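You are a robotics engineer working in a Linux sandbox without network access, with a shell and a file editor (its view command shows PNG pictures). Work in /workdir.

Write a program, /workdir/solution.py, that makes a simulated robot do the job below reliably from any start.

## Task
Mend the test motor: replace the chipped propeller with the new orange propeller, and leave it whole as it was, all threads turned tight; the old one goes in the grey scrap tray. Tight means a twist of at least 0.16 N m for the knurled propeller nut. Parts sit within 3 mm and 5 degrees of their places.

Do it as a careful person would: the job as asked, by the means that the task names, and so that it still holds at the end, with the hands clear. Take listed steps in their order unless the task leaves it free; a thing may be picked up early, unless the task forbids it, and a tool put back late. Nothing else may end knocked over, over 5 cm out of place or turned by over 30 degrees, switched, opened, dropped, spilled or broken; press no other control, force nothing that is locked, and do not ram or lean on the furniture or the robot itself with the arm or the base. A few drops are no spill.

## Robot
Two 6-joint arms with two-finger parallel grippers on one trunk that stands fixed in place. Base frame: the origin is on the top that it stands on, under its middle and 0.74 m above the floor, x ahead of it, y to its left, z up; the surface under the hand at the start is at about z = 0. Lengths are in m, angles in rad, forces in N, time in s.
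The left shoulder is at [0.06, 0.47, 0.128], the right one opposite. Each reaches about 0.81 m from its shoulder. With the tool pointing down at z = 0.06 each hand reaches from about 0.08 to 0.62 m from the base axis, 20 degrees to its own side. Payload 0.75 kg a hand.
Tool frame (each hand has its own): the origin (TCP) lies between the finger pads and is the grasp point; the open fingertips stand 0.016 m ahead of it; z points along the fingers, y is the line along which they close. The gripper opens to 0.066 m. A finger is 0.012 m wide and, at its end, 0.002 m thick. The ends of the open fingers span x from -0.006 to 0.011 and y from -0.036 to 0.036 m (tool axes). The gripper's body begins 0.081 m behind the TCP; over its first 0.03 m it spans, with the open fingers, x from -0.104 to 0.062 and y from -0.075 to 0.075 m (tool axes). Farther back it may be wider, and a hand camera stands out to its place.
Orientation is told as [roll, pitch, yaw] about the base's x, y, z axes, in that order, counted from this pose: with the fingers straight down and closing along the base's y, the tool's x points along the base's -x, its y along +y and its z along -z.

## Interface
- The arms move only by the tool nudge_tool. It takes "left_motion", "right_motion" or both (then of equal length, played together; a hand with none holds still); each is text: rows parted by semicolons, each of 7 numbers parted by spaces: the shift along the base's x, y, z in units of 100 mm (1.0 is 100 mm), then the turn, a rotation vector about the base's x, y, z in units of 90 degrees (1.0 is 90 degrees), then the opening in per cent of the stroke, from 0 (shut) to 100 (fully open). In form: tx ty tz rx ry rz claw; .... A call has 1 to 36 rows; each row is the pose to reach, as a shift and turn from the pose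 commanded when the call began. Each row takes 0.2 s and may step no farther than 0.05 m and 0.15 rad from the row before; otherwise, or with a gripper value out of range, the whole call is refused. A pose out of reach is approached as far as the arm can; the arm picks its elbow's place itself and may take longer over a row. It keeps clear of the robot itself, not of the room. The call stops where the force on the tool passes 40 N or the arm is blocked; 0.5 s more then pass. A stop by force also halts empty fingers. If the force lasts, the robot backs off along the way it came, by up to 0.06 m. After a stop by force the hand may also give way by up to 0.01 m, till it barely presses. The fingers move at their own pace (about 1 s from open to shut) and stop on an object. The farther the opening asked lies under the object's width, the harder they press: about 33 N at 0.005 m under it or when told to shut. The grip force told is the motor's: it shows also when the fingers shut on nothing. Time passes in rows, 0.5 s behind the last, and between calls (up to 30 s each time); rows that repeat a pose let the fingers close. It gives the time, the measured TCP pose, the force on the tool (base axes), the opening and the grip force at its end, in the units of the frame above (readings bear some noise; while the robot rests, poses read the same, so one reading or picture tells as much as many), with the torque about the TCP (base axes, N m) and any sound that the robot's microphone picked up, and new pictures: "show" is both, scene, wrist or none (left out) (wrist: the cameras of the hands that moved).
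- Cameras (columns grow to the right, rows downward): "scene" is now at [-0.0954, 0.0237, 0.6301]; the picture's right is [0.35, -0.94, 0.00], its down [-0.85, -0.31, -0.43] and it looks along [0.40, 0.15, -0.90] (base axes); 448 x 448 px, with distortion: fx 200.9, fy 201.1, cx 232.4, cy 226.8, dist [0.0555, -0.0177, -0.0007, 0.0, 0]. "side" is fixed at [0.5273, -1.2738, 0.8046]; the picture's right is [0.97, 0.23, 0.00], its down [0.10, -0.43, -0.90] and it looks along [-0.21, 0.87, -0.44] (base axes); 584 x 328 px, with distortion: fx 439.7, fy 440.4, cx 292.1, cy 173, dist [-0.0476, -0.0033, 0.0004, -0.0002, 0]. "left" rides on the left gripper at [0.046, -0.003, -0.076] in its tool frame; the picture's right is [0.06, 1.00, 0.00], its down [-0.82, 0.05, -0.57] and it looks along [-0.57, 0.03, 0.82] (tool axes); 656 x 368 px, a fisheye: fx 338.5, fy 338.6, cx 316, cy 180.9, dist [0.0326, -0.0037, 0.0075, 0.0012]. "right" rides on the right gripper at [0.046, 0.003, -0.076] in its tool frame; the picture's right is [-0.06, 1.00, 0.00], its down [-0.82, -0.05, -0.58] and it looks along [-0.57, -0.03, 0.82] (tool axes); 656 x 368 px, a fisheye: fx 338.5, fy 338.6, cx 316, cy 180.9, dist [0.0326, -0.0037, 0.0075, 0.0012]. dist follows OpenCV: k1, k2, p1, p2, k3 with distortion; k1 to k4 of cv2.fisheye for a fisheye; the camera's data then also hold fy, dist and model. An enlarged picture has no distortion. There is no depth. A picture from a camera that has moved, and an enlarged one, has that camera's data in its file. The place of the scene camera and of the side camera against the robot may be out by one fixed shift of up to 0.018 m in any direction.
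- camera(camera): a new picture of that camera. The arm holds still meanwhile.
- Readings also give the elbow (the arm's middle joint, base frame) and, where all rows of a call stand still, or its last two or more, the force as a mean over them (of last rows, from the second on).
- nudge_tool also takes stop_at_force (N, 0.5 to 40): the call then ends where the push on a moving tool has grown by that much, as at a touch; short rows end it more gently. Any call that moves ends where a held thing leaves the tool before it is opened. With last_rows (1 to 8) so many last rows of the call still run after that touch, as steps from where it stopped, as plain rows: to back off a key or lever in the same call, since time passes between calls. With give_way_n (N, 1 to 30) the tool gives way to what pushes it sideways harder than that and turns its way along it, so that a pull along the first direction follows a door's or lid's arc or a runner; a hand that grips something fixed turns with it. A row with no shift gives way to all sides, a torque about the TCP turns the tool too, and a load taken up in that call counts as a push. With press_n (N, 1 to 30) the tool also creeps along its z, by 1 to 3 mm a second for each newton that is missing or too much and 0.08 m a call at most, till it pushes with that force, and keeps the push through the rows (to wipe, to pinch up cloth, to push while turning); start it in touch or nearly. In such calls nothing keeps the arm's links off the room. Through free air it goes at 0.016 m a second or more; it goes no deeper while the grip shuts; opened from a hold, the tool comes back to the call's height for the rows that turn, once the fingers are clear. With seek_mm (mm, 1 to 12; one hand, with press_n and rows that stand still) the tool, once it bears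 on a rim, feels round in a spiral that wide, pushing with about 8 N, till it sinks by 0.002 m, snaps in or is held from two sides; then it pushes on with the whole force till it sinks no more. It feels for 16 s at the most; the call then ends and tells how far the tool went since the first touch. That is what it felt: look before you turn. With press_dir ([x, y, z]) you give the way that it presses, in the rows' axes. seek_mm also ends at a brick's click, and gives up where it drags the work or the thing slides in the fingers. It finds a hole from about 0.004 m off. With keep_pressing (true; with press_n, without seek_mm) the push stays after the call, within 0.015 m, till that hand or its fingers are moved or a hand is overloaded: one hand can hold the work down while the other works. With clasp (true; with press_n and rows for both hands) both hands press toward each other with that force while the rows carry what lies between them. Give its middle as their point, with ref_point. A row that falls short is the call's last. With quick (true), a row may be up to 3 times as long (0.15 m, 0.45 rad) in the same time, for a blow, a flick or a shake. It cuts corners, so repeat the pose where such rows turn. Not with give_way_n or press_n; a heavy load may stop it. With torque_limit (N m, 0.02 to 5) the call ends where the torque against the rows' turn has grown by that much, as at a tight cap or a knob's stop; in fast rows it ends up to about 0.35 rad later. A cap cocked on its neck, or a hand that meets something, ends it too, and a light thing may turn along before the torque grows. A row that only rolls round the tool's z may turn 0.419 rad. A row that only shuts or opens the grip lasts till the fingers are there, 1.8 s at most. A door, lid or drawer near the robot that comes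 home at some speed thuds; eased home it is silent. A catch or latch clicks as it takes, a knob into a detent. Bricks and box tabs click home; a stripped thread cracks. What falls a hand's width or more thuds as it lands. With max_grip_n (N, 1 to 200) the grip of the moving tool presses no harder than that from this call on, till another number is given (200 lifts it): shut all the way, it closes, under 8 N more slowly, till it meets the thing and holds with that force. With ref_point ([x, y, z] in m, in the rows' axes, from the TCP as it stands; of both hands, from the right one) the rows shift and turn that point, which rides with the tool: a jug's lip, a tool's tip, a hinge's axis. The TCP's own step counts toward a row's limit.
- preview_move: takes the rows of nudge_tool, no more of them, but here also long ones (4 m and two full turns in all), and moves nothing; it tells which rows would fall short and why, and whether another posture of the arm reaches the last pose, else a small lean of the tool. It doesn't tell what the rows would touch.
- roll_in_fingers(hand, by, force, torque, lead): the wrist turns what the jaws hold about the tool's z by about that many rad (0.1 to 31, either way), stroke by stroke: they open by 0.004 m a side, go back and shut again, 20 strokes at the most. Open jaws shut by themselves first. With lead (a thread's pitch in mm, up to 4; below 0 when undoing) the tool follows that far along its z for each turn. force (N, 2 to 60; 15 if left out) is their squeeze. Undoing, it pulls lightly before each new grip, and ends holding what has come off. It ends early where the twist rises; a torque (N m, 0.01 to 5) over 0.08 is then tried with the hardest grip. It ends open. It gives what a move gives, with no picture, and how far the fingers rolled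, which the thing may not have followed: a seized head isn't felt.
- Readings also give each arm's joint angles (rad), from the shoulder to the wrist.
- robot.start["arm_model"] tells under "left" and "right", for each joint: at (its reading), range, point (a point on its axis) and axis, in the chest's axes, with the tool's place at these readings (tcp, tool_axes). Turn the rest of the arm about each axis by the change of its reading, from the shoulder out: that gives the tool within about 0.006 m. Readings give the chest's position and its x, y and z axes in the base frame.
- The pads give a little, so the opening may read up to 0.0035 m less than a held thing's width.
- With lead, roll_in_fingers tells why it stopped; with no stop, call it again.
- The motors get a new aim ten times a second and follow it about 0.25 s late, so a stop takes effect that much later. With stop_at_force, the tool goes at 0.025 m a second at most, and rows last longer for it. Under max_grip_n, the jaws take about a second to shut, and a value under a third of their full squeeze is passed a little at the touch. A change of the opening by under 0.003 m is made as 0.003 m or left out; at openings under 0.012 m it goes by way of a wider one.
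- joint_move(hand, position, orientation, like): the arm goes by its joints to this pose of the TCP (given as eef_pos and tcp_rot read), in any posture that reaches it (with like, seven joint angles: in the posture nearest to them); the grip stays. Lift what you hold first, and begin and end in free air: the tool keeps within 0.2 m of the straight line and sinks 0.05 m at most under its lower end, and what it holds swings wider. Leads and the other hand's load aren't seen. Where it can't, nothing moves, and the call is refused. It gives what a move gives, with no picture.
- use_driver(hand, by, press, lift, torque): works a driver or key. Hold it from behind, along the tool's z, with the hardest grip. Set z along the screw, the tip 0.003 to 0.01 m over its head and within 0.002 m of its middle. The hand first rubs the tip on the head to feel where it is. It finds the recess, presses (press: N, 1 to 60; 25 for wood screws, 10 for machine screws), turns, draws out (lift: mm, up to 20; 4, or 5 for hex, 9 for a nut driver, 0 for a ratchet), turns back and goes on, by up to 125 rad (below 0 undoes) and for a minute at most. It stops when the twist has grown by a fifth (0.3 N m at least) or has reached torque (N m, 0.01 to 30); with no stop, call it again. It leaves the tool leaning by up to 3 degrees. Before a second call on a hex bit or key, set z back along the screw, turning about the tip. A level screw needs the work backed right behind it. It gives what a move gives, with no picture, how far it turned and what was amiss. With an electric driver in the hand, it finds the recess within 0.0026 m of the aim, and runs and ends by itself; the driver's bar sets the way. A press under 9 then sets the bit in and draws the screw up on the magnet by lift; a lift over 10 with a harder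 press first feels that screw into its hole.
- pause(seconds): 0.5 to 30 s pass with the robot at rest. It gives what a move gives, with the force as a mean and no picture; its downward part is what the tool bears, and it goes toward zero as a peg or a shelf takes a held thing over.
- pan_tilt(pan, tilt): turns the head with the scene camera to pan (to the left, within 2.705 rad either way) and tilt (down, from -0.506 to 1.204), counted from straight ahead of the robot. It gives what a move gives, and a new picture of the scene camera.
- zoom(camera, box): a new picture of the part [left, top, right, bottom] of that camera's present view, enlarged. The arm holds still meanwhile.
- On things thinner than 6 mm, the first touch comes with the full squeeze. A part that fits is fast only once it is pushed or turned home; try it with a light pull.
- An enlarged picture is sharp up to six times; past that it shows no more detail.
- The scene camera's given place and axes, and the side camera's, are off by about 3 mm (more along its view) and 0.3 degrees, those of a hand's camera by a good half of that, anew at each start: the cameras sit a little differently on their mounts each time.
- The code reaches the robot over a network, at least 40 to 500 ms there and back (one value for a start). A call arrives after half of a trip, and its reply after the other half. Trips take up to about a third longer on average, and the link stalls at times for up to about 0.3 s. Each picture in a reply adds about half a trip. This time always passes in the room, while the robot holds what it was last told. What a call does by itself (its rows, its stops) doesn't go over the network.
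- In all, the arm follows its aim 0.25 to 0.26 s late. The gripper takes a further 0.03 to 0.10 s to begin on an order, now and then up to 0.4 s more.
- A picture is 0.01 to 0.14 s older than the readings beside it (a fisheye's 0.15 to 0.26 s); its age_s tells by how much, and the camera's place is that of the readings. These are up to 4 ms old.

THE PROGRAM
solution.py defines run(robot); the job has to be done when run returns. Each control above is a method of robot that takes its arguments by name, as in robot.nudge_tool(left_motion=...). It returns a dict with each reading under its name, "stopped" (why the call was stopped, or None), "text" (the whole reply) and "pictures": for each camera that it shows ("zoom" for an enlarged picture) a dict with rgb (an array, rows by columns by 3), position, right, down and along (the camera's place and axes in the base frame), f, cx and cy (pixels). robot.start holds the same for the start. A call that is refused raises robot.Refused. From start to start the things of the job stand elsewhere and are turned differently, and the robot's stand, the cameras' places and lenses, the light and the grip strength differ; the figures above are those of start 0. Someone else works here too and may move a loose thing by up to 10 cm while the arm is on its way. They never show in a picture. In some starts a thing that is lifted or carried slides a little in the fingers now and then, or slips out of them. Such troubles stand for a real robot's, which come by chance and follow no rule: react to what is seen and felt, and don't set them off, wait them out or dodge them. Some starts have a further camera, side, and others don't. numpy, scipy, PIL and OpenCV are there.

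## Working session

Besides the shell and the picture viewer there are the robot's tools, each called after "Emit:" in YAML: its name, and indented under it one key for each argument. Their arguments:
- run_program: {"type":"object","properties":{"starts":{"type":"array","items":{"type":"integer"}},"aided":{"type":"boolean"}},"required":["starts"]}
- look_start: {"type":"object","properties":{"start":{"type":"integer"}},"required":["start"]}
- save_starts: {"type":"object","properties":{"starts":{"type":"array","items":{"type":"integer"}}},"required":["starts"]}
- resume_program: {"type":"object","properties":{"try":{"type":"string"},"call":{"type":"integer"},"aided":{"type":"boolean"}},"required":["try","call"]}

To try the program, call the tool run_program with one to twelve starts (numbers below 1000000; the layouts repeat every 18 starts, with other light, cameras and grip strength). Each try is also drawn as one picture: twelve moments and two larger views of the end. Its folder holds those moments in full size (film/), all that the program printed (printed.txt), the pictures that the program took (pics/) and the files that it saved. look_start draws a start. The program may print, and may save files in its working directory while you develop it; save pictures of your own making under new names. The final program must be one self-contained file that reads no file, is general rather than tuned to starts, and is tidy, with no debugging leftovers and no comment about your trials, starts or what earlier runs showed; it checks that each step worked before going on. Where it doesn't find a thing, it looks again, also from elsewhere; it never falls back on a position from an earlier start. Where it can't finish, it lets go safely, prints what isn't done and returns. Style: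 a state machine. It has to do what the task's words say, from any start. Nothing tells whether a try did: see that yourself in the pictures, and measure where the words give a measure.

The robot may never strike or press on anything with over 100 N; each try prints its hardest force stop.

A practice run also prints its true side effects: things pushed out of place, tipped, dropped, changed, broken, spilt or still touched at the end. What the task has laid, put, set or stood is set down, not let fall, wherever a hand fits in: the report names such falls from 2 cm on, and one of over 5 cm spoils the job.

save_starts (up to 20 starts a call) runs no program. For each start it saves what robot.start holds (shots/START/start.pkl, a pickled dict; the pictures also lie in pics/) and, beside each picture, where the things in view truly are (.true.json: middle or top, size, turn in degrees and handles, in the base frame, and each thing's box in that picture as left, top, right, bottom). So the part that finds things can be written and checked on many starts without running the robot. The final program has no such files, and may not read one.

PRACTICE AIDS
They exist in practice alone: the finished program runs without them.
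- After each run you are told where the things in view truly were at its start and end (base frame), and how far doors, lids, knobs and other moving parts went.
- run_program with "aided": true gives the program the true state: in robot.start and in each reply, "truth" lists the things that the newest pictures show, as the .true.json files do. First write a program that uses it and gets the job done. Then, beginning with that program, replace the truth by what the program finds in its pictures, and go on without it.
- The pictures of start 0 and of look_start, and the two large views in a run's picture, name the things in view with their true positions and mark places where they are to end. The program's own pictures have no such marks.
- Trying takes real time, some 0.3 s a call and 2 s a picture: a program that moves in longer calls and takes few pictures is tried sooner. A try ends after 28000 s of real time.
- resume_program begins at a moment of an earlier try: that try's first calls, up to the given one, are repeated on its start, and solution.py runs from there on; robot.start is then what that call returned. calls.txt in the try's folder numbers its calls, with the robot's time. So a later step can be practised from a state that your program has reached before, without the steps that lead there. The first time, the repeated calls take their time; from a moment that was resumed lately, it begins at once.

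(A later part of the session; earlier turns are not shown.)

Emit:
run_program:
  starts: [702,703,704,705,706,707,720,721,722,723,724,725]
  aided: true

```text
start 702: the program ran to its end; ended at 665 s after 553 calls; force stops 0; side effects: none; picture: runs/074_start702/film.png
truly, at the start (base frame, m): motor test stand middle [0.325, 0.084, 0.061], turned -130.0 degrees; orange propeller middle [0.293, 0.359, 0.006], turned -160.0 degrees; white spinner cone middle [0.325, 0.084, 0.115], turned -130.0 degrees; chipped propeller middle [0.331, 0.092, 0.083], turned -130.0 degrees; scrap top [0.219, -0.121, 0.004], turned -94.0 degrees; grey scrap tray middle [0.219, -0.121, 0.011], turned -94.0 degrees; leaflet middle [0.573, 0.118, 0.133], turned -95.0 degrees; yellow supply lead middle [0.266, -0.25, 0.003]; yellow plug middle [0.305, -0.29, 0.006], turned -90.0 degrees; white plug middle [0.325, -0.343, 0.006], turned -90.0 degrees
truly, at the end (base frame, m): motor test stand middle [0.325, 0.084, 0.061], turned -130.0 degrees; orange propeller middle [0.325, 0.085, 0.083], turned 51.0 degrees; white spinner cone middle [0.325, 0.084, 0.115], turned -131.0 degrees; chipped propeller middle [0.23, -0.124, 0.01], turned 178.0 degrees; scrap top [0.219, -0.119, 0.004], turned -94.0 degrees; white plug middle [0.325, -0.447, 0.006], turned -90.0 degrees; white lead middle [0.229, -0.395, 0.002]; red plug middle [0.328, -0.493, 0.006], turned -90.0 degrees; white plug middle [0.325, -0.343, 0.006], turned -90.0 degrees; yellow plug middle [0.305, -0.29, 0.006], turned -90.0 degrees; yellow supply lead middle [0.266, -0.25, 0.003]; purple hard-case pack middle [0.422, -0.625, 0.028], turned -90.0 degrees; grey scrap tray middle [0.219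, -0.119, 0.011], turned -94.0 degrees
The motor is mended.

start 703: the program ran to its end; ended at 971 s after 587 calls; force stops 0; side effects: none; picture: runs/074_start703/film.png
truly, at the start (base frame, m): motor test stand middle [0.273, 0.125, 0.061], turned -114.0 degrees; orange propeller middle [0.361, 0.307, 0.006], turned -30.0 degrees; white spinner cone middle [0.273, 0.125, 0.115], turned -114.0 degrees; chipped propeller middle [0.277, 0.134, 0.083], turned -114.0 degrees; scrap top [0.241, -0.099, 0.004], turned -62.0 degrees; red plug middle [0.378, -0.493, 0.006], turned -90.0 degrees; white plug middle [0.374, -0.447, 0.006], turned -90.0 degrees; white plug middle [0.374, -0.343, 0.006], turned -90.0 degrees; purple hard-case pack middle [0.472, -0.625, 0.028], turned -90.0 degrees; white lead middle [0.279, -0.395, 0.002]; yellow plug middle [0.355, -0.29, 0.006], turned -90.0 degrees; yellow supply lead middle [0.316, -0.251, 0.003]
truly, at the end (base frame, m): motor test stand middle [0.272, 0.126, 0.061], turned -114.0 degrees; orange propeller middle [0.273, 0.127, 0.083], turned 67.0 degrees; white spinner cone middle [0.272, 0.126, 0.115], turned -119.0 degrees; chipped propeller middle [0.25, -0.097, 0.01], turned -151.0 degrees; scrap top [0.241, -0.098, 0.004], turned -62.0 degrees; red plug middle [0.378, -0.493, 0.006], turned -90.0 degrees; white plug middle [0.374, -0.447, 0.006], turned -90.0 degrees; white plug middle [0.374, -0.343, 0.006], turned -90.0 degrees; white lead middle [0.279, -0.395, 0.002]; purple hard-case pack middle [0.472, -0.625, 0.028], turned -90.0 degrees; yellow plug middle [0.355, -0.29, 0.006], turned -90.0 degrees; yellow supply lead middle [0.316, -0.251, 0.003]
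The motor is mended.

start 704: the program ran to its end; ended at 872 s after 592 calls; force stops 0; side effects: none; picture: runs/074_start704/film.png
truly, at the start (base frame, m): motor test stand middle [0.376, 0.106, 0.061], turned -44.0 degrees; orange propeller middle [0.288, 0.234, 0.006], turned 177.0 degrees; white spinner cone middle [0.376, 0.106, 0.115], turned -44.0 degrees; chipped propeller middle [0.369, 0.113, 0.083], turned -44.0 degrees; scrap top [0.215, -0.078, 0.004], turned -105.0 degrees; grey scrap tray middle [0.215, -0.078, 0.011], turned -105.0 degrees; yellow supply lead middle [0.266, -0.2, 0.003]; yellow plug middle [0.305, -0.24, 0.006], turned -90.0 degrees; white plug middle [0.325, -0.293, 0.006], turned -90.0 degrees; leaflet middle [0.593, 0.125, 0.133], turned -91.0 degrees; white lead middle [0.229, -0.345, 0.002]; white plug middle [0.325, -0.397, 0.006], turned -90.0 degrees
truly, at the end (base frame, m): motor test stand middle [0.376, 0.106, 0.061], turned -44.0 degrees; orange propeller middle [0.376, 0.106, 0.083], turned -44.0 degrees; white spinner cone middle [0.376, 0.106, 0.115], turned -53.0 degrees; chipped propeller middle [0.223, -0.081, 0.01], turned 165.0 degrees; scrap top [0.215, -0.078, 0.004], turned -105.0 degrees; red plug middle [0.328, -0.443, 0.006], turned -90.0 degrees; white plug middle [0.325, -0.397, 0.006], turned -90.0 degrees; white lead middle [0.229, -0.345, 0.002]; white plug middle [0.325, -0.293, 0.006], turned -90.0 degrees; purple hard-case pack middle [0.422, -0.575, 0.028], turned -90.0 degrees; yellow plug middle [0.305, -0.24, 0.006], turned -90.0 degrees; yellow supply lead middle [0.266, -0.2, 0.003]; grey scrap tray middle [0.215, -0.078, 0.011], turned -105.0 degrees
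PICK_UP (nut): it is not where it was
The motor is mended.

start 705: the program ran to its end; ended at 709 s after 585 calls; force stops 0; side effects: none; picture: runs/074_start705/film.png
truly, at the start (base frame, m): motor test stand middle [0.255, 0.153, 0.061], turned -86.0 degrees; orange propeller middle [0.361, 0.317, 0.006], turned 153.0 degrees; white spinner cone middle [0.255, 0.153, 0.115], turned -86.0 degrees; chipped propeller middle [0.254, 0.163, 0.083], turned -86.0 degrees; scrap top [0.226, -0.038, 0.004], turned -87.0 degrees; white plug middle [0.324, -0.447, 0.006], turned -90.0 degrees; red plug middle [0.328, -0.493, 0.006], turned -90.0 degrees; purple hard-case pack middle [0.422, -0.625, 0.028], turned -90.0 degrees; white plug middle [0.324, -0.343, 0.006], turned -90.0 degrees; white lead middle [0.229, -0.395, 0.002]; yellow plug middle [0.305, -0.29, 0.006], turned -90.0 degrees; yellow supply lead middle [0.266, -0.251, 0.003]
truly, at the end (base frame, m): motor test stand middle [0.255, 0.154, 0.061], turned -86.0 degrees; orange propeller middle [0.254, 0.153, 0.083], turned -86.0 degrees; white spinner cone middle [0.255, 0.154, 0.115], turned -72.0 degrees; chipped propeller middle [0.235, -0.04, 0.01], turned -178.0 degrees; scrap top [0.226, -0.038, 0.004], turned -87.0 degrees; white plug middle [0.324, -0.447, 0.006], turned -90.0 degrees; red plug middle [0.328, -0.493, 0.006], turned -90.0 degrees; purple hard-case pack middle [0.422, -0.625, 0.028], turned -90.0 degrees; white plug middle [0.324, -0.343, 0.006], turned -90.0 degrees; white lead middle [0.229, -0.395, 0.002]; yellow plug middle [0.305, -0.29, 0.006], turned -90.0 degrees; yellow supply lead middle [0.266, -0.251, 0.003]
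The motor is mended.

start 706: the program ran to its end; ended at 748 s after 583 calls; force stops 0; side effects: none; picture: runs/074_start706/film.png
truly, at the start (base frame, m): motor test stand middle [0.431, 0.086, 0.061], turned -88.0 degrees; orange propeller middle [0.457, 0.284, 0.006], turned -99.0 degrees; white spinner cone middle [0.431, 0.086, 0.115], turned -88.0 degrees; chipped propeller middle [0.431, 0.096, 0.083], turned -88.0 degrees; scrap top [0.287, -0.06, 0.004], turned -97.0 degrees; grey scrap tray middle [0.287, -0.06, 0.011], turned -97.0 degrees; yellow supply lead middle [0.316, -0.25, 0.003]; leaflet middle [0.636, -0.004, 0.133], turned -87.0 degrees; yellow plug middle [0.355, -0.29, 0.006], turned -90.0 degrees; white plug middle [0.375, -0.343, 0.006], turned -90.0 degrees; white lead middle [0.279, -0.395, 0.002]
truly, at the end (base frame, m): motor test stand middle [0.432, 0.085, 0.061], turned -88.0 degrees; orange propeller middle [0.432, 0.085, 0.083], turned 92.0 degrees; white spinner cone middle [0.432, 0.085, 0.115], turned -88.0 degrees; chipped propeller middle [0.297, -0.063, 0.01], turned 173.0 degrees; scrap top [0.287, -0.06, 0.004], turned -97.0 degrees; white lead middle [0.279, -0.395, 0.002]; white plug middle [0.375, -0.447, 0.006], turned -90.0 degrees; red plug middle [0.378, -0.493, 0.006], turned -90.0 degrees; white plug middle [0.375, -0.343, 0.006], turned -90.0 degrees; yellow plug middle [0.355, -0.29, 0.006], turned -90.0 degrees; yellow supply lead middle [0.316, -0.25, 0.003]; purple hard-case pack middle [0.472, -0.625, 0.028], turned -90.0 degrees
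The motor is mended.

start 707: the program ran to its end; ended at 811 s after 588 calls; force stops 0; side effects: none; picture: runs/074_start707/film.png
truly, at the start (base frame, m): motor test stand middle [0.388, 0.048, 0.061], turned -82.0 degrees; orange propeller middle [0.255, 0.214, 0.006], turned 178.0 degrees; white spinner cone middle [0.388, 0.048, 0.115], turned -82.0 degrees; chipped propeller middle [0.386, 0.058, 0.083], turned -82.0 degrees; scrap top [0.194, -0.119, 0.004], turned -84.0 degrees; grey scrap tray middle [0.194, -0.119, 0.011], turned -84.0 degrees; yellow supply lead middle [0.266, -0.251, 0.003]; leaflet middle [0.597, 0.072, 0.133], turned -92.0 degrees; yellow plug middle [0.305, -0.29, 0.006], turned -90.0 degrees; white plug middle [0.324, -0.343, 0.006], turned -90.0 degrees; white lead middle [0.229, -0.395, 0.002]
truly, at the end (base frame, m): motor test stand middle [0.387, 0.049, 0.061], turned -82.0 degrees; orange propeller middle [0.387, 0.049, 0.083], turned -83.0 degrees; white spinner cone middle [0.387, 0.049, 0.115], turned -82.0 degrees; chipped propeller middle [0.205, -0.12, 0.01], turned -173.0 degrees; scrap top [0.194, -0.118, 0.004], turned -84.0 degrees; white plug middle [0.324, -0.447, 0.006], turned -90.0 degrees; white lead middle [0.229, -0.395, 0.002]; red plug middle [0.328, -0.493, 0.006], turned -90.0 degrees; white plug middle [0.324, -0.343, 0.006], turned -90.0 degrees; yellow plug middle [0.305, -0.29, 0.006], turned -90.0 degrees; yellow supply lead middle [0.266, -0.251, 0.003]; purple hard-case pack middle [0.422, -0.625, 0.028], turned -90.0 degrees; grey scrap tray middle [0.194, -0.118, 0.011], turned -84.0 degrees
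The motor is mended.

start 720: the program ran to its end; ended at 1130 s after 776 calls; force stops 0; side effects: none; picture: runs/074_start720/film.png
truly, at the start (base frame, m): motor test stand middle [0.325, 0.084, 0.061], turned -130.0 degrees; orange propeller middle [0.293, 0.359, 0.006], turned -160.0 degrees; white spinner cone middle [0.325, 0.084, 0.115], turned -130.0 degrees; chipped propeller middle [0.331, 0.091, 0.083], turned -130.0 degrees; scrap top [0.219, -0.121, 0.004], turned -94.0 degrees; grey scrap tray middle [0.219, -0.121, 0.011], turned -94.0 degrees; leaflet middle [0.573, 0.117, 0.133], turned -95.0 degrees; yellow supply lead middle [0.266, -0.251, 0.003]; yellow plug middle [0.305, -0.29, 0.006], turned -90.0 degrees; white plug middle [0.324, -0.343, 0.006], turned -90.0 degrees
truly, at the end (base frame, m): motor test stand middle [0.325, 0.084, 0.061], turned -129.0 degrees; orange propeller middle [0.325, 0.084, 0.083], turned -128.0 degrees; white spinner cone middle [0.325, 0.084, 0.115], turned -129.0 degrees; chipped propeller middle [0.209, -0.125, 0.01], turned -2.0 degrees; scrap top [0.22, -0.121, 0.004], turned -94.0 degrees; white plug middle [0.324, -0.447, 0.006], turned -90.0 degrees; white lead middle [0.229, -0.395, 0.002]; red plug middle [0.328, -0.493, 0.006], turned -90.0 degrees; white plug middle [0.324, -0.343, 0.006], turned -90.0 degrees; yellow plug middle [0.305, -0.29, 0.006], turned -90.0 degrees; yellow supply lead middle [0.266, -0.251, 0.003]; purple hard-case pack middle [0.422, -0.625, 0.028], turned -90.0 degrees; grey scrap tray middle [0.22, -0.121, 0.011], turned -94.0 degrees
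PICK_UP (new propeller): it is not where it was
The new propeller is not straight, so it has to come off again.
The motor is mended.

start 721: the program ran to its end; ended at 802 s after 621 calls; force stops 0; side effects: none; picture: runs/074_start721/film.png
truly, at the start (base frame, m): motor test stand middle [0.273, 0.125, 0.061], turned -114.0 degrees; orange propeller middle [0.361, 0.307, 0.006], turned -30.0 degrees; white spinner cone middle [0.273, 0.125, 0.115], turned -114.0 degrees; chipped propeller middle [0.277, 0.134, 0.083], turned -114.0 degrees; scrap top [0.241, -0.099, 0.004], turned -62.0 degrees; red plug middle [0.378, -0.493, 0.006], turned -90.0 degrees; white plug middle [0.374, -0.447, 0.006], turned -90.0 degrees; white plug middle [0.374, -0.343, 0.006], turned -90.0 degrees; purple hard-case pack middle [0.472, -0.625, 0.028], turned -90.0 degrees; white lead middle [0.279, -0.395, 0.002]; yellow plug middle [0.355, -0.29, 0.006], turned -90.0 degrees; yellow supply lead middle [0.316, -0.251, 0.003]
truly, at the end (base frame, m): motor test stand middle [0.272, 0.127, 0.061], turned -114.0 degrees; orange propeller middle [0.272, 0.127, 0.083], turned 67.0 degrees; white spinner cone middle [0.272, 0.127, 0.115], turned -115.0 degrees; chipped propeller middle [0.25, -0.095, 0.01], turned -151.0 degrees; scrap top [0.241, -0.097, 0.004], turned -62.0 degrees; red plug middle [0.378, -0.493, 0.006], turned -90.0 degrees; white plug middle [0.374, -0.447, 0.006], turned -90.0 degrees; white plug middle [0.374, -0.343, 0.006], turned -90.0 degrees; white lead middle [0.279, -0.395, 0.002]; purple hard-case pack middle [0.472, -0.625, 0.028], turned -90.0 degrees; yellow plug middle [0.355, -0.29, 0.006], turned -90.0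 degrees; yellow supply lead middle [0.316, -0.251, 0.003]
PICK_UP (nut): it is not where it was
The motor is mended.

start 722: the program ran to its end; ended at 782 s after 583 calls; force stops 0; side effects: none; picture: runs/074_start722/film.png
truly, at the start (base frame, m): motor test stand middle [0.376, 0.106, 0.061], turned -44.0 degrees; orange propeller middle [0.288, 0.234, 0.006], turned 177.0 degrees; white spinner cone middle [0.376, 0.106, 0.115], turned -44.0 degrees; chipped propeller middle [0.369, 0.113, 0.083], turned -44.0 degrees; scrap top [0.215, -0.078, 0.004], turned -105.0 degrees; grey scrap tray middle [0.215, -0.078, 0.011], turned -105.0 degrees; yellow supply lead middle [0.266, -0.2, 0.003]; yellow plug middle [0.305, -0.24, 0.006], turned -90.0 degrees; white plug middle [0.325, -0.293, 0.006], turned -90.0 degrees; leaflet middle [0.593, 0.125, 0.133], turned -91.0 degrees; white lead middle [0.229, -0.345, 0.002]; white plug middle [0.325, -0.397, 0.006], turned -90.0 degrees
truly, at the end (base frame, m): motor test stand middle [0.376, 0.106, 0.061], turned -44.0 degrees; orange propeller middle [0.376, 0.106, 0.083], turned -43.0 degrees; white spinner cone middle [0.376, 0.106, 0.115], turned -43.0 degrees; chipped propeller middle [0.222, -0.081, 0.01], turned 166.0 degrees; scrap top [0.215, -0.078, 0.004], turned -105.0 degrees; red plug middle [0.328, -0.443, 0.006], turned -90.0 degrees; white plug middle [0.325, -0.397, 0.006], turned -90.0 degrees; white lead middle [0.229, -0.345, 0.002]; white plug middle [0.325, -0.293, 0.006], turned -90.0 degrees; purple hard-case pack middle [0.422, -0.575, 0.028], turned -90.0 degrees; yellow plug middle [0.305, -0.24, 0.006], turned -90.0 degrees; yellow supply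 lead middle [0.266, -0.2, 0.003]; grey scrap tray middle [0.215, -0.078, 0.011], turned -105.0 degrees
The motor is mended.

start 723: the program ran to its end; ended at 812 s after 594 calls; force stops 0; side effects: none; picture: runs/074_start723/film.png
truly, at the start (base frame, m): motor test stand middle [0.255, 0.153, 0.061], turned -86.0 degrees; orange propeller middle [0.361, 0.317, 0.006], turned 153.0 degrees; white spinner cone middle [0.255, 0.153, 0.115], turned -86.0 degrees; chipped propeller middle [0.254, 0.163, 0.083], turned -86.0 degrees; scrap top [0.226, -0.038, 0.004], turned -87.0 degrees; white plug middle [0.324, -0.447, 0.006], turned -90.0 degrees; red plug middle [0.328, -0.493, 0.006], turned -90.0 degrees; purple hard-case pack middle [0.422, -0.625, 0.028], turned -90.0 degrees; white plug middle [0.324, -0.343, 0.006], turned -90.0 degrees; white lead middle [0.229, -0.395, 0.002]; yellow plug middle [0.305, -0.29, 0.006], turned -90.0 degrees; yellow supply lead middle [0.266, -0.251, 0.003]
truly, at the end (base frame, m): motor test stand middle [0.255, 0.154, 0.061], turned -86.0 degrees; orange propeller middle [0.255, 0.154, 0.083], turned -86.0 degrees; white spinner cone middle [0.255, 0.154, 0.115], turned -141.0 degrees; chipped propeller middle [0.236, -0.04, 0.01], turned -178.0 degrees; scrap top [0.226, -0.038, 0.004], turned -87.0 degrees; white plug middle [0.324, -0.447, 0.006], turned -90.0 degrees; red plug middle [0.328, -0.493, 0.006], turned -90.0 degrees; purple hard-case pack middle [0.422, -0.625, 0.028], turned -90.0 degrees; white plug middle [0.324, -0.343, 0.006], turned -90.0 degrees; white lead middle [0.229, -0.395, 0.002]; yellow plug middle [0.305, -0.29, 0.006], turned -90.0 degrees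; yellow supply lead middle [0.266, -0.251, 0.003]
The motor is mended.

start 724: the program ran to its end; ended at 957 s after 577 calls; force stops 0; side effects: none; picture: runs/074_start724/film.png
truly, at the start (base frame, m): motor test stand middle [0.431, 0.086, 0.061], turned -88.0 degrees; orange propeller middle [0.457, 0.284, 0.006], turned -99.0 degrees; white spinner cone middle [0.431, 0.086, 0.115], turned -88.0 degrees; chipped propeller middle [0.431, 0.096, 0.083], turned -88.0 degrees; scrap top [0.287, -0.06, 0.004], turned -97.0 degrees; grey scrap tray middle [0.287, -0.06, 0.011], turned -97.0 degrees; yellow supply lead middle [0.316, -0.251, 0.003]; leaflet middle [0.636, -0.004, 0.133], turned -87.0 degrees; yellow plug middle [0.355, -0.29, 0.006], turned -90.0 degrees; white plug middle [0.374, -0.343, 0.006], turned -90.0 degrees; white lead middle [0.279, -0.395, 0.002]
truly, at the end (base frame, m): motor test stand middle [0.429, 0.088, 0.061], turned -89.0 degrees; orange propeller middle [0.429, 0.088, 0.083], turned 92.0 degrees; white spinner cone middle [0.429, 0.088, 0.115], turned -88.0 degrees; chipped propeller middle [0.296, -0.063, 0.01], turned 173.0 degrees; scrap top [0.287, -0.06, 0.004], turned -97.0 degrees; white lead middle [0.279, -0.395, 0.002]; white plug middle [0.374, -0.447, 0.006], turned -90.0 degrees; red plug middle [0.378, -0.493, 0.006], turned -90.0 degrees; white plug middle [0.374, -0.343, 0.006], turned -90.0 degrees; yellow plug middle [0.355, -0.29, 0.006], turned -90.0 degrees; yellow supply lead middle [0.316, -0.251, 0.003]; purple hard-case pack middle [0.472, -0.625, 0.028], turned -90.0 degrees
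The motor is mended.

start 725: the program ran to its end; ended at 907 s after 650 calls; force stops 0; side effects: none; picture: runs/074_start725/film.png
truly, at the start (base frame, m): motor test stand middle [0.388, 0.048, 0.061], turned -82.0 degrees; orange propeller middle [0.255, 0.214, 0.006], turned 178.0 degrees; white spinner cone middle [0.388, 0.048, 0.115], turned -82.0 degrees; chipped propeller middle [0.386, 0.058, 0.083], turned -82.0 degrees; scrap top [0.194, -0.119, 0.004], turned -84.0 degrees; grey scrap tray middle [0.194, -0.119, 0.011], turned -84.0 degrees; yellow supply lead middle [0.266, -0.25, 0.003]; yellow plug middle [0.305, -0.29, 0.006], turned -90.0 degrees; leaflet middle [0.597, 0.072, 0.133], turned -92.0 degrees; white plug middle [0.325, -0.343, 0.006], turned -90.0 degrees; white lead middle [0.229, -0.395, 0.002]; white plug middle [0.325, -0.447, 0.006], turned -90.0 degrees
truly, at the end (base frame, m): motor test stand middle [0.386, 0.058, 0.061], turned -78.0 degrees; orange propeller middle [0.386, 0.058, 0.083], turned -79.0 degrees; white spinner cone middle [0.386, 0.058, 0.115], turned -93.0 degrees; chipped propeller middle [0.206, -0.122, 0.01], turned -171.0 degrees; scrap top [0.194, -0.119, 0.004], turned -84.0 degrees; white plug middle [0.325, -0.447, 0.006], turned -90.0 degrees; white lead middle [0.229, -0.395, 0.002]; red plug middle [0.328, -0.493, 0.006], turned -90.0 degrees; white plug middle [0.325, -0.343, 0.006], turned -90.0 degrees; yellow plug middle [0.305, -0.29, 0.006], turned -90.0 degrees; yellow supply lead middle [0.266, -0.25, 0.003]; purple hard-case pack middle [0.422, -0.625, 0.028], turned -90.0 degrees; grey scrap tray middle [0.194, -0.119, 0.011], turned -84.0 degrees
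UNSCREW (nut): the motor does not show where it was
UNSCREW (nut): the motor does not show where it was
The motor is mended.
```

```bash
cd /workdir/dev; cat t_creep.py; grep -n '^==\|!!' ../runs/074_start725/log.txt | cut -c1-150 | head -30; awk '/^== 4 /,/^== 9 /' ../runs/074_start725/log.txt | grep -v 'slide\|find ' | cut -c1-170 | head -120
```

```text
import re,glob,numpy as np,math,sys
from collections import defaultdict
rows=[]
for f in sorted(glob.glob('/workdir/runs/'+sys.argv[1]+'*/log.txt')):
    st=None; tips=[]; mount=None
    for l in open(f):
        if l.startswith('== '): st=' '.join(l.split()[3:5]).replace('[motorsta','').strip()
        m=re.match(r'\s+tip \[([^\]]*)\] d .*\] ([\d.]+)',l)
        if m and float(m[2])>0.6: tips.append((st,np.array([float(x) for x in m[1].split()])))
        m=re.search(r'stance \[([^\]]*)\] mount \[([^\]]*)\]',l)
        if m: mount=m[2].split(); stance=m[1].split()
        m=re.search(r'look \S+ True \[[^\]]*\] \[([^\]]*)\]',l)
        if m and st and st.startswith('SCREW'): ax=m[1].split()
    if len(tips)<15: continue
    rad=tips[0][1]-[77,465]; R=np.linalg.norm(rad); rad/=R; tan=np.array([-rad[1],rad[0]])
    d=defaultdict(lambda:np.zeros(2))
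    for (s,a),(s2,b) in zip(tips,tips[1:]): d[s]+=[(b-a)@rad,(b-a)@tan]
    tot=tips[-1][1]-tips[0][1]
    print(f.split('/')[3][4:],'R%d'%R,'tot %5.1f %5.1f'%(tot@rad,tot@tan),' U %5.1f %5.1f'%tuple(d['UNSCREW nut']),' S %5.1f %5.1f'%tuple(d['SCREW_ON nut']),'mount',*mount,'ax',*ax, {k:np.round(v,1).tolist() for k,v in d.items() if 'SCREW' not in k and np.hypot(*v)>1.2})
1:== 1 t=0.0 SURVEY  
15:== 2 t=19.2 TAKE_OFF spinner [motorsta [388.  48.  61.] -82 0] [orangpro [255. 214.   6.] 178 0] [whitecon [388.  48. 115.] -82 0] [chipppro [386. 
27:== 3 t=45.1 SET_ASIDE spinner [motorsta [388.  48.  61.] -82 0] [orangpro [255. 214.   6.] 178 0] [whitecon [390.  49. 152.] -81 0] [chipppro [386.
38:== 4 t=64.8 UNSCREW nut [motorsta [388.  48.  61.] -82 0] [orangpro [255. 214.   6.] 178 0] [whitecon [239. 107.  24.] -118 0] [chipppro [386.  58.
55:!! UNSCREW (nut): the motor does not show where it was
56:== 5 t=101.2 SURVEY  [motorsta [388.  54.  61.] -78 0] [orangpro [255. 214.   6.] 178 0] [whitecon [239. 107.  24.] -118 0] [chipppro [396.  58.  8
67:== 6 t=120.9 UNSCREW nut [motorsta [388.  54.  61.] -78 0] [orangpro [255. 214.   6.] 178 0] [whitecon [239. 107.  24.] -118 0] [chipppro [396.  58
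91:!! UNSCREW (nut): the motor does not show where it was
92:== 7 t=173.9 SURVEY  [motorsta [386.  59.  61.] -78 0] [orangpro [255. 214.   6.] 178 0] [whitecon [239. 107.  24.] -118 0] [chipppro [394.  63.  8
103:== 8 t=193.8 UNSCREW nut [motorsta [386.  59.  61.] -78 0] [orangpro [255. 214.   6.] 178 0] [whitecon [239. 107.  24.] -118 0] [chipppro [394.  6
150:== 9 t=288.4 TAKE_OFF nut [motorsta [386.  58.  61.] -78 0] [orangpro [255. 214.   6.] 178 0] [whitecon [239. 107.  24.] -118 0] [chipppro [394.  
161:== 10 t=324.0 SET_ASIDE nut [motorsta [386.  58.  61.] -78 0] [orangpro [255. 214.   6.] 178 0] [whitecon [239. 107.  24.] -118 0] [chipppro [394.
173:== 11 t=344.3 TAKE_OFF washer [motorsta [386.  58.  61.] -78 0] [orangpro [255. 214.   6.] 178 0] [whitecon [239. 107.  24.] -118 0] [chipppro [39
183:== 12 t=368.9 SET_ASIDE washer [motorsta [386.  58.  61.] -78 0] [orangpro [255. 214.   6.] 178 0] [whitecon [239. 107.  24.] -118 0] [chipppro [3
195:== 13 t=396.6 TAKE_OFF chipped propeller [motorsta [386.  58.  61.] -78 0] [orangpro [255. 214.   6.] 178 0] [whitecon [239. 107.  24.] -118 0] [c
208:== 14 t=438.2 SCRAP chipped propeller [motorsta [386.  58.  61.] -78 0] [orangpro [255. 214.   6.] 178 0] [whitecon [239. 107.  24.] -118 0] [chip
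225:== 15 t=470.4 PICK_UP new propeller [motorsta [386.  58.  61.] -78 0] [orangpro [255. 214.   6.] 178 0] [whitecon [239. 107.  24.] -118 0] [chippp
240:== 16 t=496.6 PUT_ON new propeller [motorsta [386.  58.  61.] -78 0] [orangpro [256. 215. 170.] 180 1] [whitecon [239. 107.  24.] -118 0] [chipppr
265:== 17 t=540.9 PICK_UP washer [motorsta [386.  58.  61.] -78 0] [orangpro [386.  58.  83.] -79 0] [whitecon [239. 107.  24.] -118 0] [chipppro [ 20
281:== 18 t=575.0 PUT_ON washer [motorsta [386.  58.  61.] -78 0] [orangpro [386.  58.  83.] -79 0] [whitecon [239. 107.  24.] -118 0] [chipppro [ 206
307:== 19 t=612.8 PICK_UP nut [motorsta [386.  58.  61.] -78 0] [orangpro [386.  58.  83.] -79 0] [whitecon [239. 107.  24.] -118 0] [chipppro [ 206. 
323:== 20 t=638.5 PUT_ON nut [motorsta [386.  58.  61.] -78 0] [orangpro [386.  58.  83.] -79 0] [whitecon [239. 107.  24.] -118 0] [chipppro [ 206. -
350:== 21 t=663.9 SCREW_ON nut [motorsta [386.  59.  61.] -78 0] [orangpro [386.  58.  83.] -79 0] [whitecon [239. 107.  24.] -118 0] [chipppro [ 206.
431:== 22 t=802.5 PICK_UP spinner [motorsta [386.  58.  61.] -78 0] [orangpro [386.  58.  83.] -79 0] [whitecon [239. 107.  24.] -118 0] [chipppro [ 2
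445:== 23 t=831.6 PUT_ON spinner [motorsta [386.  58.  61.] -78 0] [orangpro [386.  58.  83.] -79 0] [whitecon [240. 110. 191.] -116 1] [chipppro [ 20
468:== 24 t=863.6 SNAP_ON spinner [motorsta [386.  58.  61.] -78 0] [orangpro [386.  58.  83.] -79 0] [whitecon [386.  58. 116.] -94 0] [chipppro [ 20
479:== 25 t=897.7 INSPECT  [motorsta [386.  58.  61.] -78 0] [orangpro [386.  58.  83.] -79 0] [whitecon [386.  58. 115.] -93 0] [chipppro [ 206. -122
486:== 26 t=906.1 DONE  [motorsta [386.  58.  61.] -78 0] [orangpro [386.  58.  83.] -79 0] [whitecon [386.  58. 115.] -93 0] [chipppro [ 206. -122.  
487:!! The motor is mended.
== 4 t=64.8 UNSCREW nut [motorsta [388.  48.  61.] -82 0] [orangpro [255. 214.   6.] 178 0] [whitecon [239. 107.  24.] -118 0] [chipppro [386.  58.  83.] -82 0] [thickwas
    settle 77.7 [ 0.5  1.6 -1.3]
    creep [-0.2  0.2 -0.4]
    look 79.0 True [19.1 -7.2  7.9] [ 2.7 -1.8 -0.2] tcp [404.2  41.4 150.9]
    tip [403.9  43.1] d [-0.4 -0.6] 0.77
    creep [-0.1  0.2 -1.2]
    look 86.0 True [18.9 -7.4  7.7] [ 2.8 -1.7 -0.6] tcp [403.7  43.4 114.1]
    tip [404.1  43.1] d [0.2 0. ] 0.88
    onshaft 111.3 0.79
    settle 86.0 [ 0.4 -0.3  0.9]
    grip 88.6 0.0 23.2 tcp [401.6  41.6 112.8] F [ 4.  -8.   2.6]
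    roll 92.2 2.85 2.84 T -0.06 tcp [403.5  47.8 112.5] F [-9.2 12.4  0.4] 23.2
    grip 93.6 36.0 36.5 tcp [403.9  47.1 112.9] F [-5.   4.8 -1.4]
    roll 97.3 -2.85 -2.844 T 0.01 tcp [403.7  47.1 112.5] F [-2.5  1.4 -0.8] 36.5
    look 98.6 True [19.3 -7.3  7.8] [ 2.7 -1.7 -0.6] tcp [404.1  47.2 112.7]
    tip [403.8  41.5] d [-0.3 -1.6] 0.34
!! UNSCREW (nut): the motor does not show where it was
== 5 t=101.2 SURVEY  [motorsta [388.  54.  61.] -78 0] [orangpro [255. 214.   6.] 178 0] [whitecon [239. 107.  24.] -118 0] [chipppro [396.  58.  83.] -152 0] [thickwas [
    creep [ -59.6 -315.7   40.6]
    grip 104.0 66.0 66.1 tcp [406.   47.2 187.4] F [-10.5  10.8  -5.4]
    plate [376.3  60.8] 11.5 0.86
    plate [403.7  48.7] 11.8 0.77
    stance [101.8   0. ] mount [-0.5  0.3  7.7] 0.48 mat [ 172. -178.  517.  368.]
    creep [ 1.  -0.9  0. ]
    look 120.9 True [15.7 -6.1  7.1] [ 2.6 -1.7  0.3] tcp [401.2  24.9 208.4]
    plate [405.   48.9] 11.7 0.71
    lock [11.7]
    stance [101.7   0. ] mount [-0.5  0.3  7.6] 0.54 mat [ 172. -178.  517.  368.]
== 6 t=120.9 UNSCREW nut [motorsta [388.  54.  61.] -78 0] [orangpro [255. 214.   6.] 178 0] [whitecon [239. 107.  24.] -118 0] [chipppro [396.  58.  83.] -152 0] [thickw
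    settle 136.0 [0.5 0.2 0.8]
    look 137.2 True [18.9 -7.1  7.6] [ 2.7 -1.7 -0.3] tcp [405.2  49.5 149.7]
    tip [404.4  48.9] d [-0.6  0. ] 0.78
    creep [ 0.3  0.3 -0.7]
    look 143.2 True [19.1 -7.3  7.7] [ 2.7 -1.7 -0.6] tcp [404.1  49.7 116.2]
    tip [404.6  49. ] d [0.1 0.1] 0.88
    onshaft 112.2 0.82
    settle 145.2 [-0.1  0.2  0.8]
    grip 147.0 0.0 24.7 tcp [403.2  46.7 114.7] F [-7.   6.6 -0.1]
    roll 150.5 2.85 2.834 T -0.02 tcp [403.6  48.2 114.4] F [-0.4  0.8  5. ] 23.2
    grip 151.9 36.0 36.1 tcp [403.9  48.3 114.6] F [-7.2  8.5 -3.2]
    roll 155.4 -2.85 -2.837 T -0.01 tcp [404.2  48.1 116. ] F [ 1.7 -2.6  1. ] 36.1
    look 156.7 True [19.1 -7.2  7.7] [ 2.7 -1.7 -0.6] tcp [404.5  48.5 115.9]
    tip [403.9  49.9] d [-0.6  0.9] 0.89
    onshaft 113.4 0.79
    settle 159.6 [ 0.3 -0.4  0. ]
    grip 161.6 0.0 23.6 tcp [402.3  48.  114.8] F [ 2.3 -5.5 -0.7]
    roll 165.1 2.85 2.835 T -0.07 tcp [402.3  51.6 115.5] F [ 5.2 -7.   3.2] 23.2
    grip 166.4 36.0 36.1 tcp [402.3  51.6 115.6] F [ 1.  -0.4 -1.8]
    roll 170.1 -2.85 -2.835 T 0.0 tcp [402.4  52.3 115.7] F [-4.7  6.1 -4.1] 36.1
    look 171.3 True [19.2 -7.   7.5] [ 2.8 -1.7 -0.6] tcp [402.8  52.5 115.9]
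    tip [407.3  49.9] d [ 3.3 -0. ] 0.47
!! UNSCREW (nut): the motor does not show where it was
== 7 t=173.9 SURVEY  [motorsta [386.  59.  61.] -78 0] [orangpro [255. 214.   6.] 178 0] [whitecon [239. 107.  24.] -118 0] [chipppro [394.  63.  83.] -150 0] [thickwas [
    creep [ -59.9 -315.4   41. ]
    grip 176.7 66.0 66.1 tcp [402.6  51.3 185.5] F [-1.3  2.8  0. ]
    plate [375.9  65. ] 11.5 0.82
    plate [401.2  53.2] 11.8 0.79
    stance [101.8   0. ] mount [-0.5  0.3  7.6] 0.54 mat [ 172. -178.  517.  368.]
    creep [ 0.1 -1.  -0.1]
    look 193.8 True [16.  -6.4  7.2] [ 2.6 -1.6  0.3] tcp [399.9  29.  208.1]
    plate [403.   53.6] 11.9 0.62
    lock [11.9]
    stance [101.9   0. ] mount [-0.5  0.3  7.6] 0.54 mat [ 175. -178.  520.  368.]
== 8 t=193.8 UNSCREW nut [motorsta [386.  59.  61.] -78 0] [orangpro [255. 214.   6.] 178 0] [whitecon [239. 107.  24.] -118 0] [chipppro [394.  63.  83.] -150 0] [thickw
    settle 209.0 [ 0.6 -1.3  4.2]
    creep [ 0.1  0.1 -0.7]
    look 210.3 True [19.1 -7.3  7.9] [ 2.8 -1.7 -0.4] tcp [403.1  55.9 145.8]
    tip [402.5  53.5] d [-0.5 -0.1] 0.81
    creep [-0.1  0.2 -0.5]
    look 216.3 True [17.7 -2.8 -0.6] [ 2.8 -1.7 -0.7] tcp [400.8  57.7 107.8]
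    tip [402.5  53.6] d [0.1 0. ] 0.89
    onshaft 114.4 0.75
    settle 218.5 [-0.2  0.4  0.1]
    grip 221.8 0.0 24.7 tcp [403.9  52.6 115.9] F [ 3.3 -3.9  2.3]
    roll 225.4 2.85 2.84 T 0.0 tcp [402.   53.6 116.3] F [-2.2  3.7  1.1] 24.7
    grip 226.8 36.0 35.7 tcp [401.8  53.2 116.4] F [-2.4  2.  -1.4]
    roll 230.3 -2.85 -2.839 T -0.02 tcp [403.   52.9 116.8] F [ 2.  -1.8  1.3] 35.7
    look 231.5 True [17.9 -2.8 -0.6] [ 2.7 -1.7 -0.6] tcp [403.1  53.  116.7]
    tip [402.6  53.6] d [0.1 0.1] 0.82
    onshaft 115.6 0.78
    settle 233.5 [ 0.2 -0.2  0.9]
    grip 235.2 0.0 24.7 tcp [402.1  54.  113.8] F [ 4.3 -5.8  7. ]
    roll 238.8 2.85 2.837 T -0.05 tcp [401.8  54.  114.8] F [ 1.6 -1.8  4.8] 24.7
    grip 240.1 36.0 35.7 tcp [402.   54.2 114.8] F [-3.   3.8 -1.4]
    roll 243.7 -2.85 -2.837 T 0.0 tcp [402.7  54.1 114.8] F [-3.9  4.5 -1.5] 35.7
    look 244.9 True [17.4 -2.8 -0.6] [ 2.7 -1.7 -0.6] tcp [402.2  54.  114.9]
    tip [402.6  53.6] d [-0. -0.] 0.88
    onshaft 116.8 0.75
    settle 250.9 [-0.3  0.2 -0.2]
    grip 252.8 0.0 24.7 tcp [402.7  53.  115.5] F [-3.7  4.1 -0.3]
    roll 256.4 2.85 2.836 T -0.03 tcp [401.   54.4 115.6] F [ 1.5 -0.7  5. ] 24.3
    grip 257.7 36.0 35.3 tcp [400.8  54.2 115.5] F [ 1.5 -1.8  1.1]
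    roll 261.3 -2.85 -2.84 T 0.0 tcp [400.6  54.4 115.6] F [-4.8  6.2 -2.9] 35.3
    look 262.5 True [17.6 -3.1 -0.6] [ 2.8 -1.7 -0.6] tcp [401.   53.7 115.7]
    tip [402.7  53.3] d [ 0.1 -0.2] 0.87
    onshaft 117.8 0.76
    settle 264.4 [ 0.1 -0.3 -0.8]
    grip 266.4 0.0 24.7 tcp [402.6  53.3 115.2] F [ 7.3 -9.3  1.3]
    roll 270.0 2.85 2.84 T 0.02 tcp [401.7  53.2 116.3] F [-2.5  2.8 -0.3] 24.7
    grip 271.3 36.0 35.7 tcp [401.9  53.2 116.4] F [ 3.4 -4.5  0.7]
    roll 274.9 -2.85 -2.837 T -0.02 tcp [401.7  53.  117.1] F [ 0.9  0.  -0.9] 35.7
    look 276.1 True [17.7 -3.  -0.8] [ 2.8 -1.7 -0.6] tcp [401.8  53.1 117. ]
    tip [402.6  53.4] d [-0.1  0. ] 0.86
    onshaft 118.8 0.85
    settle 278.1 [-0.2 -0.6 -0.9]
    grip 279.8 0.0 24.7 tcp [403.2  53.3 115.4] F [  8.3 -10.4   8. ]
    roll 283.4 2.85 2.841 T 0.03 tcp [402.   53.7 115.5] F [-6.4  8.7  0.4] 24.7
    grip 284.8 36.0 35.7 tcp [401.7  53.4 116.2] F [-4.2  5.4 -1.6]
    roll 288.4 -2.85 -2.841 T 0.02 tcp [402.   53.3 116.2] F [-0.9  0.   0.3] 35.7
== 9 t=288.4 TAKE_OFF nut [motorsta [386.  58.  61.] -78 0] [orangpro [255. 214.   6.] 178 0] [whitecon [239. 107.  24.] -118 0] [chipppro [394.  63.  83.] -150 0] [thick
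```

```bash
cd /workdir/dev; cat sol/p6_eyes.py; grep -h 'stance' ../runs/074_*/log.txt ../runs/070_*/log.txt | cut -c1-110 | uniq | awk 'NR%2==0'
```

```text
# ---------------------------------------------------------------- looking

BENCH = np.array([0.34, 0.14, 0.0])      # the middle of what the arm can work on
BENCH_HALF = 0.34


class Eyes:
    """The hand's camera and the scene camera, with their pictures put into the grid's frame."""

    def __init__(self, robot, arm):
        self.robot, self.arm = robot, arm
        self.lens = View(robot.start["pictures"][arm.side])
        self.told_mount = arm.axes.T @ (self.lens.place - arm.place)
        self.mount, self.mount_axes, self.mount_fit = self.told_mount, arm.axes.T @ self.lens.axes, 0.0
        self.head, self.head_shift, self.head_turn = None, np.zeros(3), np.eye(3)
        self.mat = np.array([[-1.0, -1.0], [1.0, 1.0]])
        self.fixed = False
        self.measure_mount(self.lens, arm.place, arm.axes)

    def on_mat(self, x, y):
        return (x > self.mat[0, 0]) & (x < self.mat[1, 0]) & (y > self.mat[0, 1]) & (y < self.mat[1, 1])

    def measure_mount(self, view, place, axes):
        """Learn where the camera sits on the hand from where it shows the open fingers."""
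        if self.arm.width > FULL_GAP - 0.0005:
            offset, share = finger_offset(view, place, axes)
            if share > self.mount_fit:
                self.mount, self.mount_fit = self.told_mount - offset, share

    def hand_view(self, picture):
        """A picture of the hand's camera, posed by the arm's known error; and the tool's pose as read."""
        view, arm = View(picture), self.arm
        axes = arm.read_axes if "dist" not in picture else view.axes @ self.mount_axes.T
        place = view.place - axes @ self.told_mount
        if "dist" in picture and self.mount_fit < 0.9:
            self.measure_mount(view, place, axes)
        view.place = place + arm.place_error + arm.axes_error @ axes @ self.mount
        view.axes = arm.axes_error @ view.axes
        return view, place, axes

    def look(self):
        """A picture from the hand; where it shows the grid, the arm learns its true pose from it."""
        side = self.arm.side
        self.arm.come_to_rest()
        view, place, axes = self.hand_view(self.robot.camera(camera=side)["pictures"][side])
        self.fixed = register(view, self.on_mat)
        if self.fixed:
            true_axes = view.axes @ self.mount_axes.T
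            self.arm.axes_error = true_axes @ axes.T
            self.arm.place_error = view.place - true_axes @ self.mount - place
        return view

    def zoom(self, camera, wide, point, half):
        middle = wide.project(point)
        half = half * wide.focal[0] / np.linalg.norm(point - wide.place)
        half = np.clip(half, wide.size[0] / 12, wide.size[1] / 2 - 1)
        middle = np.clip(middle, half, wide.size - half)
        box = [int(x) for x in (*middle - half, *middle + half)]
        return self.robot.zoom(camera=camera, box=box)["pictures"]["zoom"]

    def close_up(self, point, half=0.024):
        """An enlarged picture from the hand."""
        self.arm.come_to_rest()
        self.lens.place, self.lens.axes = self.arm.place + self.arm.axes @ self.mount, self.arm.axes @ self.mount_axes
        return self.hand_view(self.zoom(self.arm.side, self.lens, point, half))[0]

    def head_view(self, picture):
        view = View(picture)
        view.place, view.axes = view.place + self.head_shift, self.head_turn @ view.axes
        return view

    def turn_head(self, pan, tilt):
        self.head_shift, self.head_turn = np.zeros(3), np.eye(3)
        self.head = View(self.robot.pan_tilt(pan=pan, tilt=tilt)["pictures"]["scene"])

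    def overview(self, point=BENCH, half=BENCH_HALF):
        """An enlarged picture from the head."""
        return self.head_view(self.zoom("scene", self.head, point, half))

    def correct_head(self, view, shift, turn):
        """Shift and turn a picture from the head, and all that follow."""
        self.head_shift, self.head_turn = self.head_shift + shift, turn @ self.head_turn
        for each in (view, self.head):
            each.place, each.axes = each.place + shift, turn @ each.axes

    def register_head(self, view):
        place, axes = view.place, view.axes
        found = register(view, self.on_mat)
        shift, turn = view.place - place, view.axes @ axes.T
        view.place, view.axes = place, axes
        self.correct_head(view, shift, turn)
        return found

    def find_mat(self, view, near):
        """Note the bounds of the mat round a place; gives a plan with the room that is free on it."""
        plan = Plan(view, BENCH, 0.42, 0.003)
        green = (plan.draw(is_green(view.rgb).astype(np.float32)) > 0.5) & plan.seen
        green = cv2.morphologyEx(green.astype(np.uint8), cv2.MORPH_OPEN, np.ones((3, 3), np.uint8))
        labels = cv2.connectedComponents(green, connectivity=4)[1]
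        counts = np.bincount(labels[(plan.distance(near) < 0.2) & (green > 0)], minlength=2)
        if counts.max() < 500:
            raise Trouble("the mat does not show")
        mat = labels == counts.argmax()
        self.mat = np.array([[f(plan.x[mat]), f(plan.y[mat])] for f in (np.min, np.max)]) + [[-0.006], [0.006]]
        free = (green & self.on_mat(plan.x, plan.y)).astype(np.uint8)
        free = cv2.morphologyEx(free, cv2.MORPH_CLOSE, np.ones((3, 3), np.uint8))
        plan.room = cv2.distanceTransform(free, cv2.DIST_L2, 5) * plan.cell
        return plan


    stance [50.4  0. ] mount [-1.7 -0.7 -1.3] 0.88 mat [ 175. -178.  517.  368.]
    stance [67.3  0. ] mount [-3.6 -0.2  4.2] 0.84 mat [ 223. -181.  565.  365.]
    stance [144.7   0. ] mount [ 0.7 -1.5 -0.9] 0.9 mat [ 124. -127.  469.  419.]
    stance [94.1  0. ] mount [ 1.3 -1.2  0.5] 0.89 mat [ 172. -178.  517.  368.]
    stance [91.8  0. ] mount [ 3.   0.4 -0.9] 0.88 mat [ 175. -178.  520.  368.]
    stance [106.9   0. ] mount [ 0.2 -2.   0.5] 0.83 mat [ 175. -178.  520.  368.]
    stance [230.5   0. ] mount [-3.2  0.1  4.6] 0.84 mat [ 172. -178.  517.  368.]
    stance [67.2  0. ] mount [-0.2  0.6  1.4] 0.79 mat [ 223. -178.  568.  368.]
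    stance [150.6   0. ] mount [ 1.3  1.9 -1.2] 0.85 mat [ 172. -127.  517.  419.]
    stance [94.1  0. ] mount [-0.4  1.   1.6] 0.87 mat [ 172. -178.  517.  368.]
    stance [91.9  0. ] mount [ 1.9 -0.9 -0.8] 0.9 mat [ 223. -178.  571.  368.]
    stance [104.1   0. ] mount [-0.3  0.1  7.2] 0.47 mat [ 175. -178.  520.  368.]
    stance [101.7   0. ] mount [-0.5  0.3  7.6] 0.54 mat [ 172. -178.  517.  368.]
    stance [101.9   0. ] mount [-0.5  0.3  7.6] 0.54 mat [ 175. -178.  520.  368.]
    stance [88.5  0. ] mount [-1.3  0.2 -0.3] 0.83 mat [ 223. -178.  568.  368.]
    stance [94.1  0. ] mount [ 1.9  1.  -1.5] 0.76 mat [ 172. -178.  517.  368.]
    stance [88.4  0. ] mount [ 0.9  1.2 -1.9] 0.86 mat [ 223. -178.  568.  368.]
    stance [92.2  0. ] mount [-1.1 -0.1 -0.7] 0.78 mat [ 223. -178.  568.  368.]
    stance [72.9  0. ] mount [-0.9 -1.6  0.2] 0.85 mat [ 223. -178.  568.  368.]
```

```bash
cd /workdir/dev; cat sol/p1_view.py; grep -n 'def find_finger\|FINGER' sol/*.py
```

```text
# ---------------------------------------------------------------- cameras

class View:
    """A picture with its lens and the camera's pose."""

    def __init__(self, picture):
        self.rgb = np.asarray(picture["rgb"])
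        self.size = np.array(self.rgb.shape[1::-1])
        self.place = np.array(picture["position"], float)
        u, _, vt = np.linalg.svd(np.column_stack([picture[k] for k in ("right", "down", "along")]))
        self.axes = u @ vt
        self.focal = np.array([picture["f"], picture.get("fy", picture["f"])], float)
        self.centre = np.array([picture["cx"], picture["cy"]], float)
        self.model = picture.get("model")
        self.dist = picture.get("dist")
        self.tone = 50 * np.log(self.rgb.astype(np.float32) + 12)

    def pixels(self, points):
        """Pixels of points given in the camera's axes."""
        x, y, z = np.moveaxis(points, -1, 0)
        if self.model == "fisheye":
            r = np.hypot(x, y) + 1e-12
            t = np.arctan2(r, z)
            gain = t * np.polyval([*self.dist[3::-1], 1], t * t) / r
            u, v = x * gain, y * gain
        else:
            u, v = x / np.maximum(z, 1e-4), y / np.maximum(z, 1e-4)
            if self.model:
                k1, k2, p1, p2, k3 = self.dist
                r2 = np.minimum(u * u + v * v, 3.0)
                gain = np.polyval([k3, k2, k1, 1], r2)
                u, v = (u * gain + 2 * p1 * u * v + p2 * (r2 + 2 * u * u),
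                        v * gain + 2 * p2 * u * v + p1 * (r2 + 2 * v * v))
        return np.stack([u, v], -1) * self.focal + self.centre

    def project(self, points):
        return self.pixels((np.asarray(points, float) - self.place) @ self.axes)

    def rays(self, pixels):
        """Unit directions of pixels, found by walking along the lens model."""
        slopes = np.zeros_like(pixels, float)
        for _ in range(30):
            rays = np.column_stack([slopes, np.ones(len(slopes))])
            slopes += (pixels - self.pixels(rays)) / self.focal
        return unit(rays) @ self.axes.T

    def shows(self, pixels, margin=0):
        return np.all((pixels >= margin) & (pixels <= self.size - 1 - margin), axis=-1)

    def along_ray(self, points, z):
        """The points at height z that look the same as the given ones."""
        rays = points - self.place
        return self.place + rays * (z - self.place[2]) / rays[..., 2:]

    def outline(self, points, tangents):
        """Pixels and unit normals of points on a curve."""
        pixels = self.project(points)
        step = unit(self.project(points + 1e-4 * tangents) - pixels)
        return pixels, np.column_stack([step[:, 1], -step[:, 0]])


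def sample(image, pixels, border=cv2.BORDER_REPLICATE):
    pixels = np.asarray(pixels, np.float32)
    return cv2.remap(image, pixels[..., 0], pixels[..., 1], cv2.INTER_LINEAR, borderMode=border)


class Plan:
    """A level square, on which pictures are drawn as seen from above."""

    def __init__(self, view, centre, half, cell):
        self.cell = cell
        steps = np.arange(-round(half / cell), round(half / cell) + 1) * cell
        self.x, self.y = np.meshgrid(centre[0] + steps, centre[1] + steps, indexing="ij")
        self.z = centre[2]
        self.pixels = view.project(np.dstack([self.x, self.y, np.full_like(self.x, self.z)]))
        self.seen = view.shows(self.pixels)

    def draw(self, image):
        return sample(image, self.pixels)

    def distance(self, place):
        return np.hypot(self.x - place[0], self.y - place[1])

    def best(self, score):
        k = np.unravel_index(score.argmax(), score.shape)
        return np.array([self.x[k], self.y[k], self.z]), float(score[k])


def is_green(rgb):
    r, g, b = cv2.split(cv2.GaussianBlur(rgb.astype(np.float32), (0, 0), 1.2) + 2)
    return (g > 1.17 * r) & (g > b) & (b > 0.5 * g) & (g > 25)


sol/p0_head.py:17:FINGERS_DOWN = np.diag([-1.0, 1.0, -1.0])
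sol/p0_head.py:36:    return turn_by(yaw * UP) @ turn_by([0, -pitch, 0]) @ FINGERS_DOWN
sol/p4_find.py:9:FINGER_SHAPE = np.array([[11.4, 43.6, 0.6], [8.9, 33, 17.4], [-1.3, 33, 17.4], [-6.3, 33, -12.1]]) / 1000
sol/p4_find.py:42:            points, tangents = polyline(FINGER_SHAPE * [1, side, 1], (25, 25, 35))
sol/p5_arm.py:41:        self.read_axes = Rotation.from_euler("xyz", read("tcp_rot")).as_matrix() @ FINGERS_DOWN
sol/p5_arm.py:154:                orientation=Rotation.from_matrix(axes @ FINGERS_DOWN).as_euler("xyz").tolist()))
```

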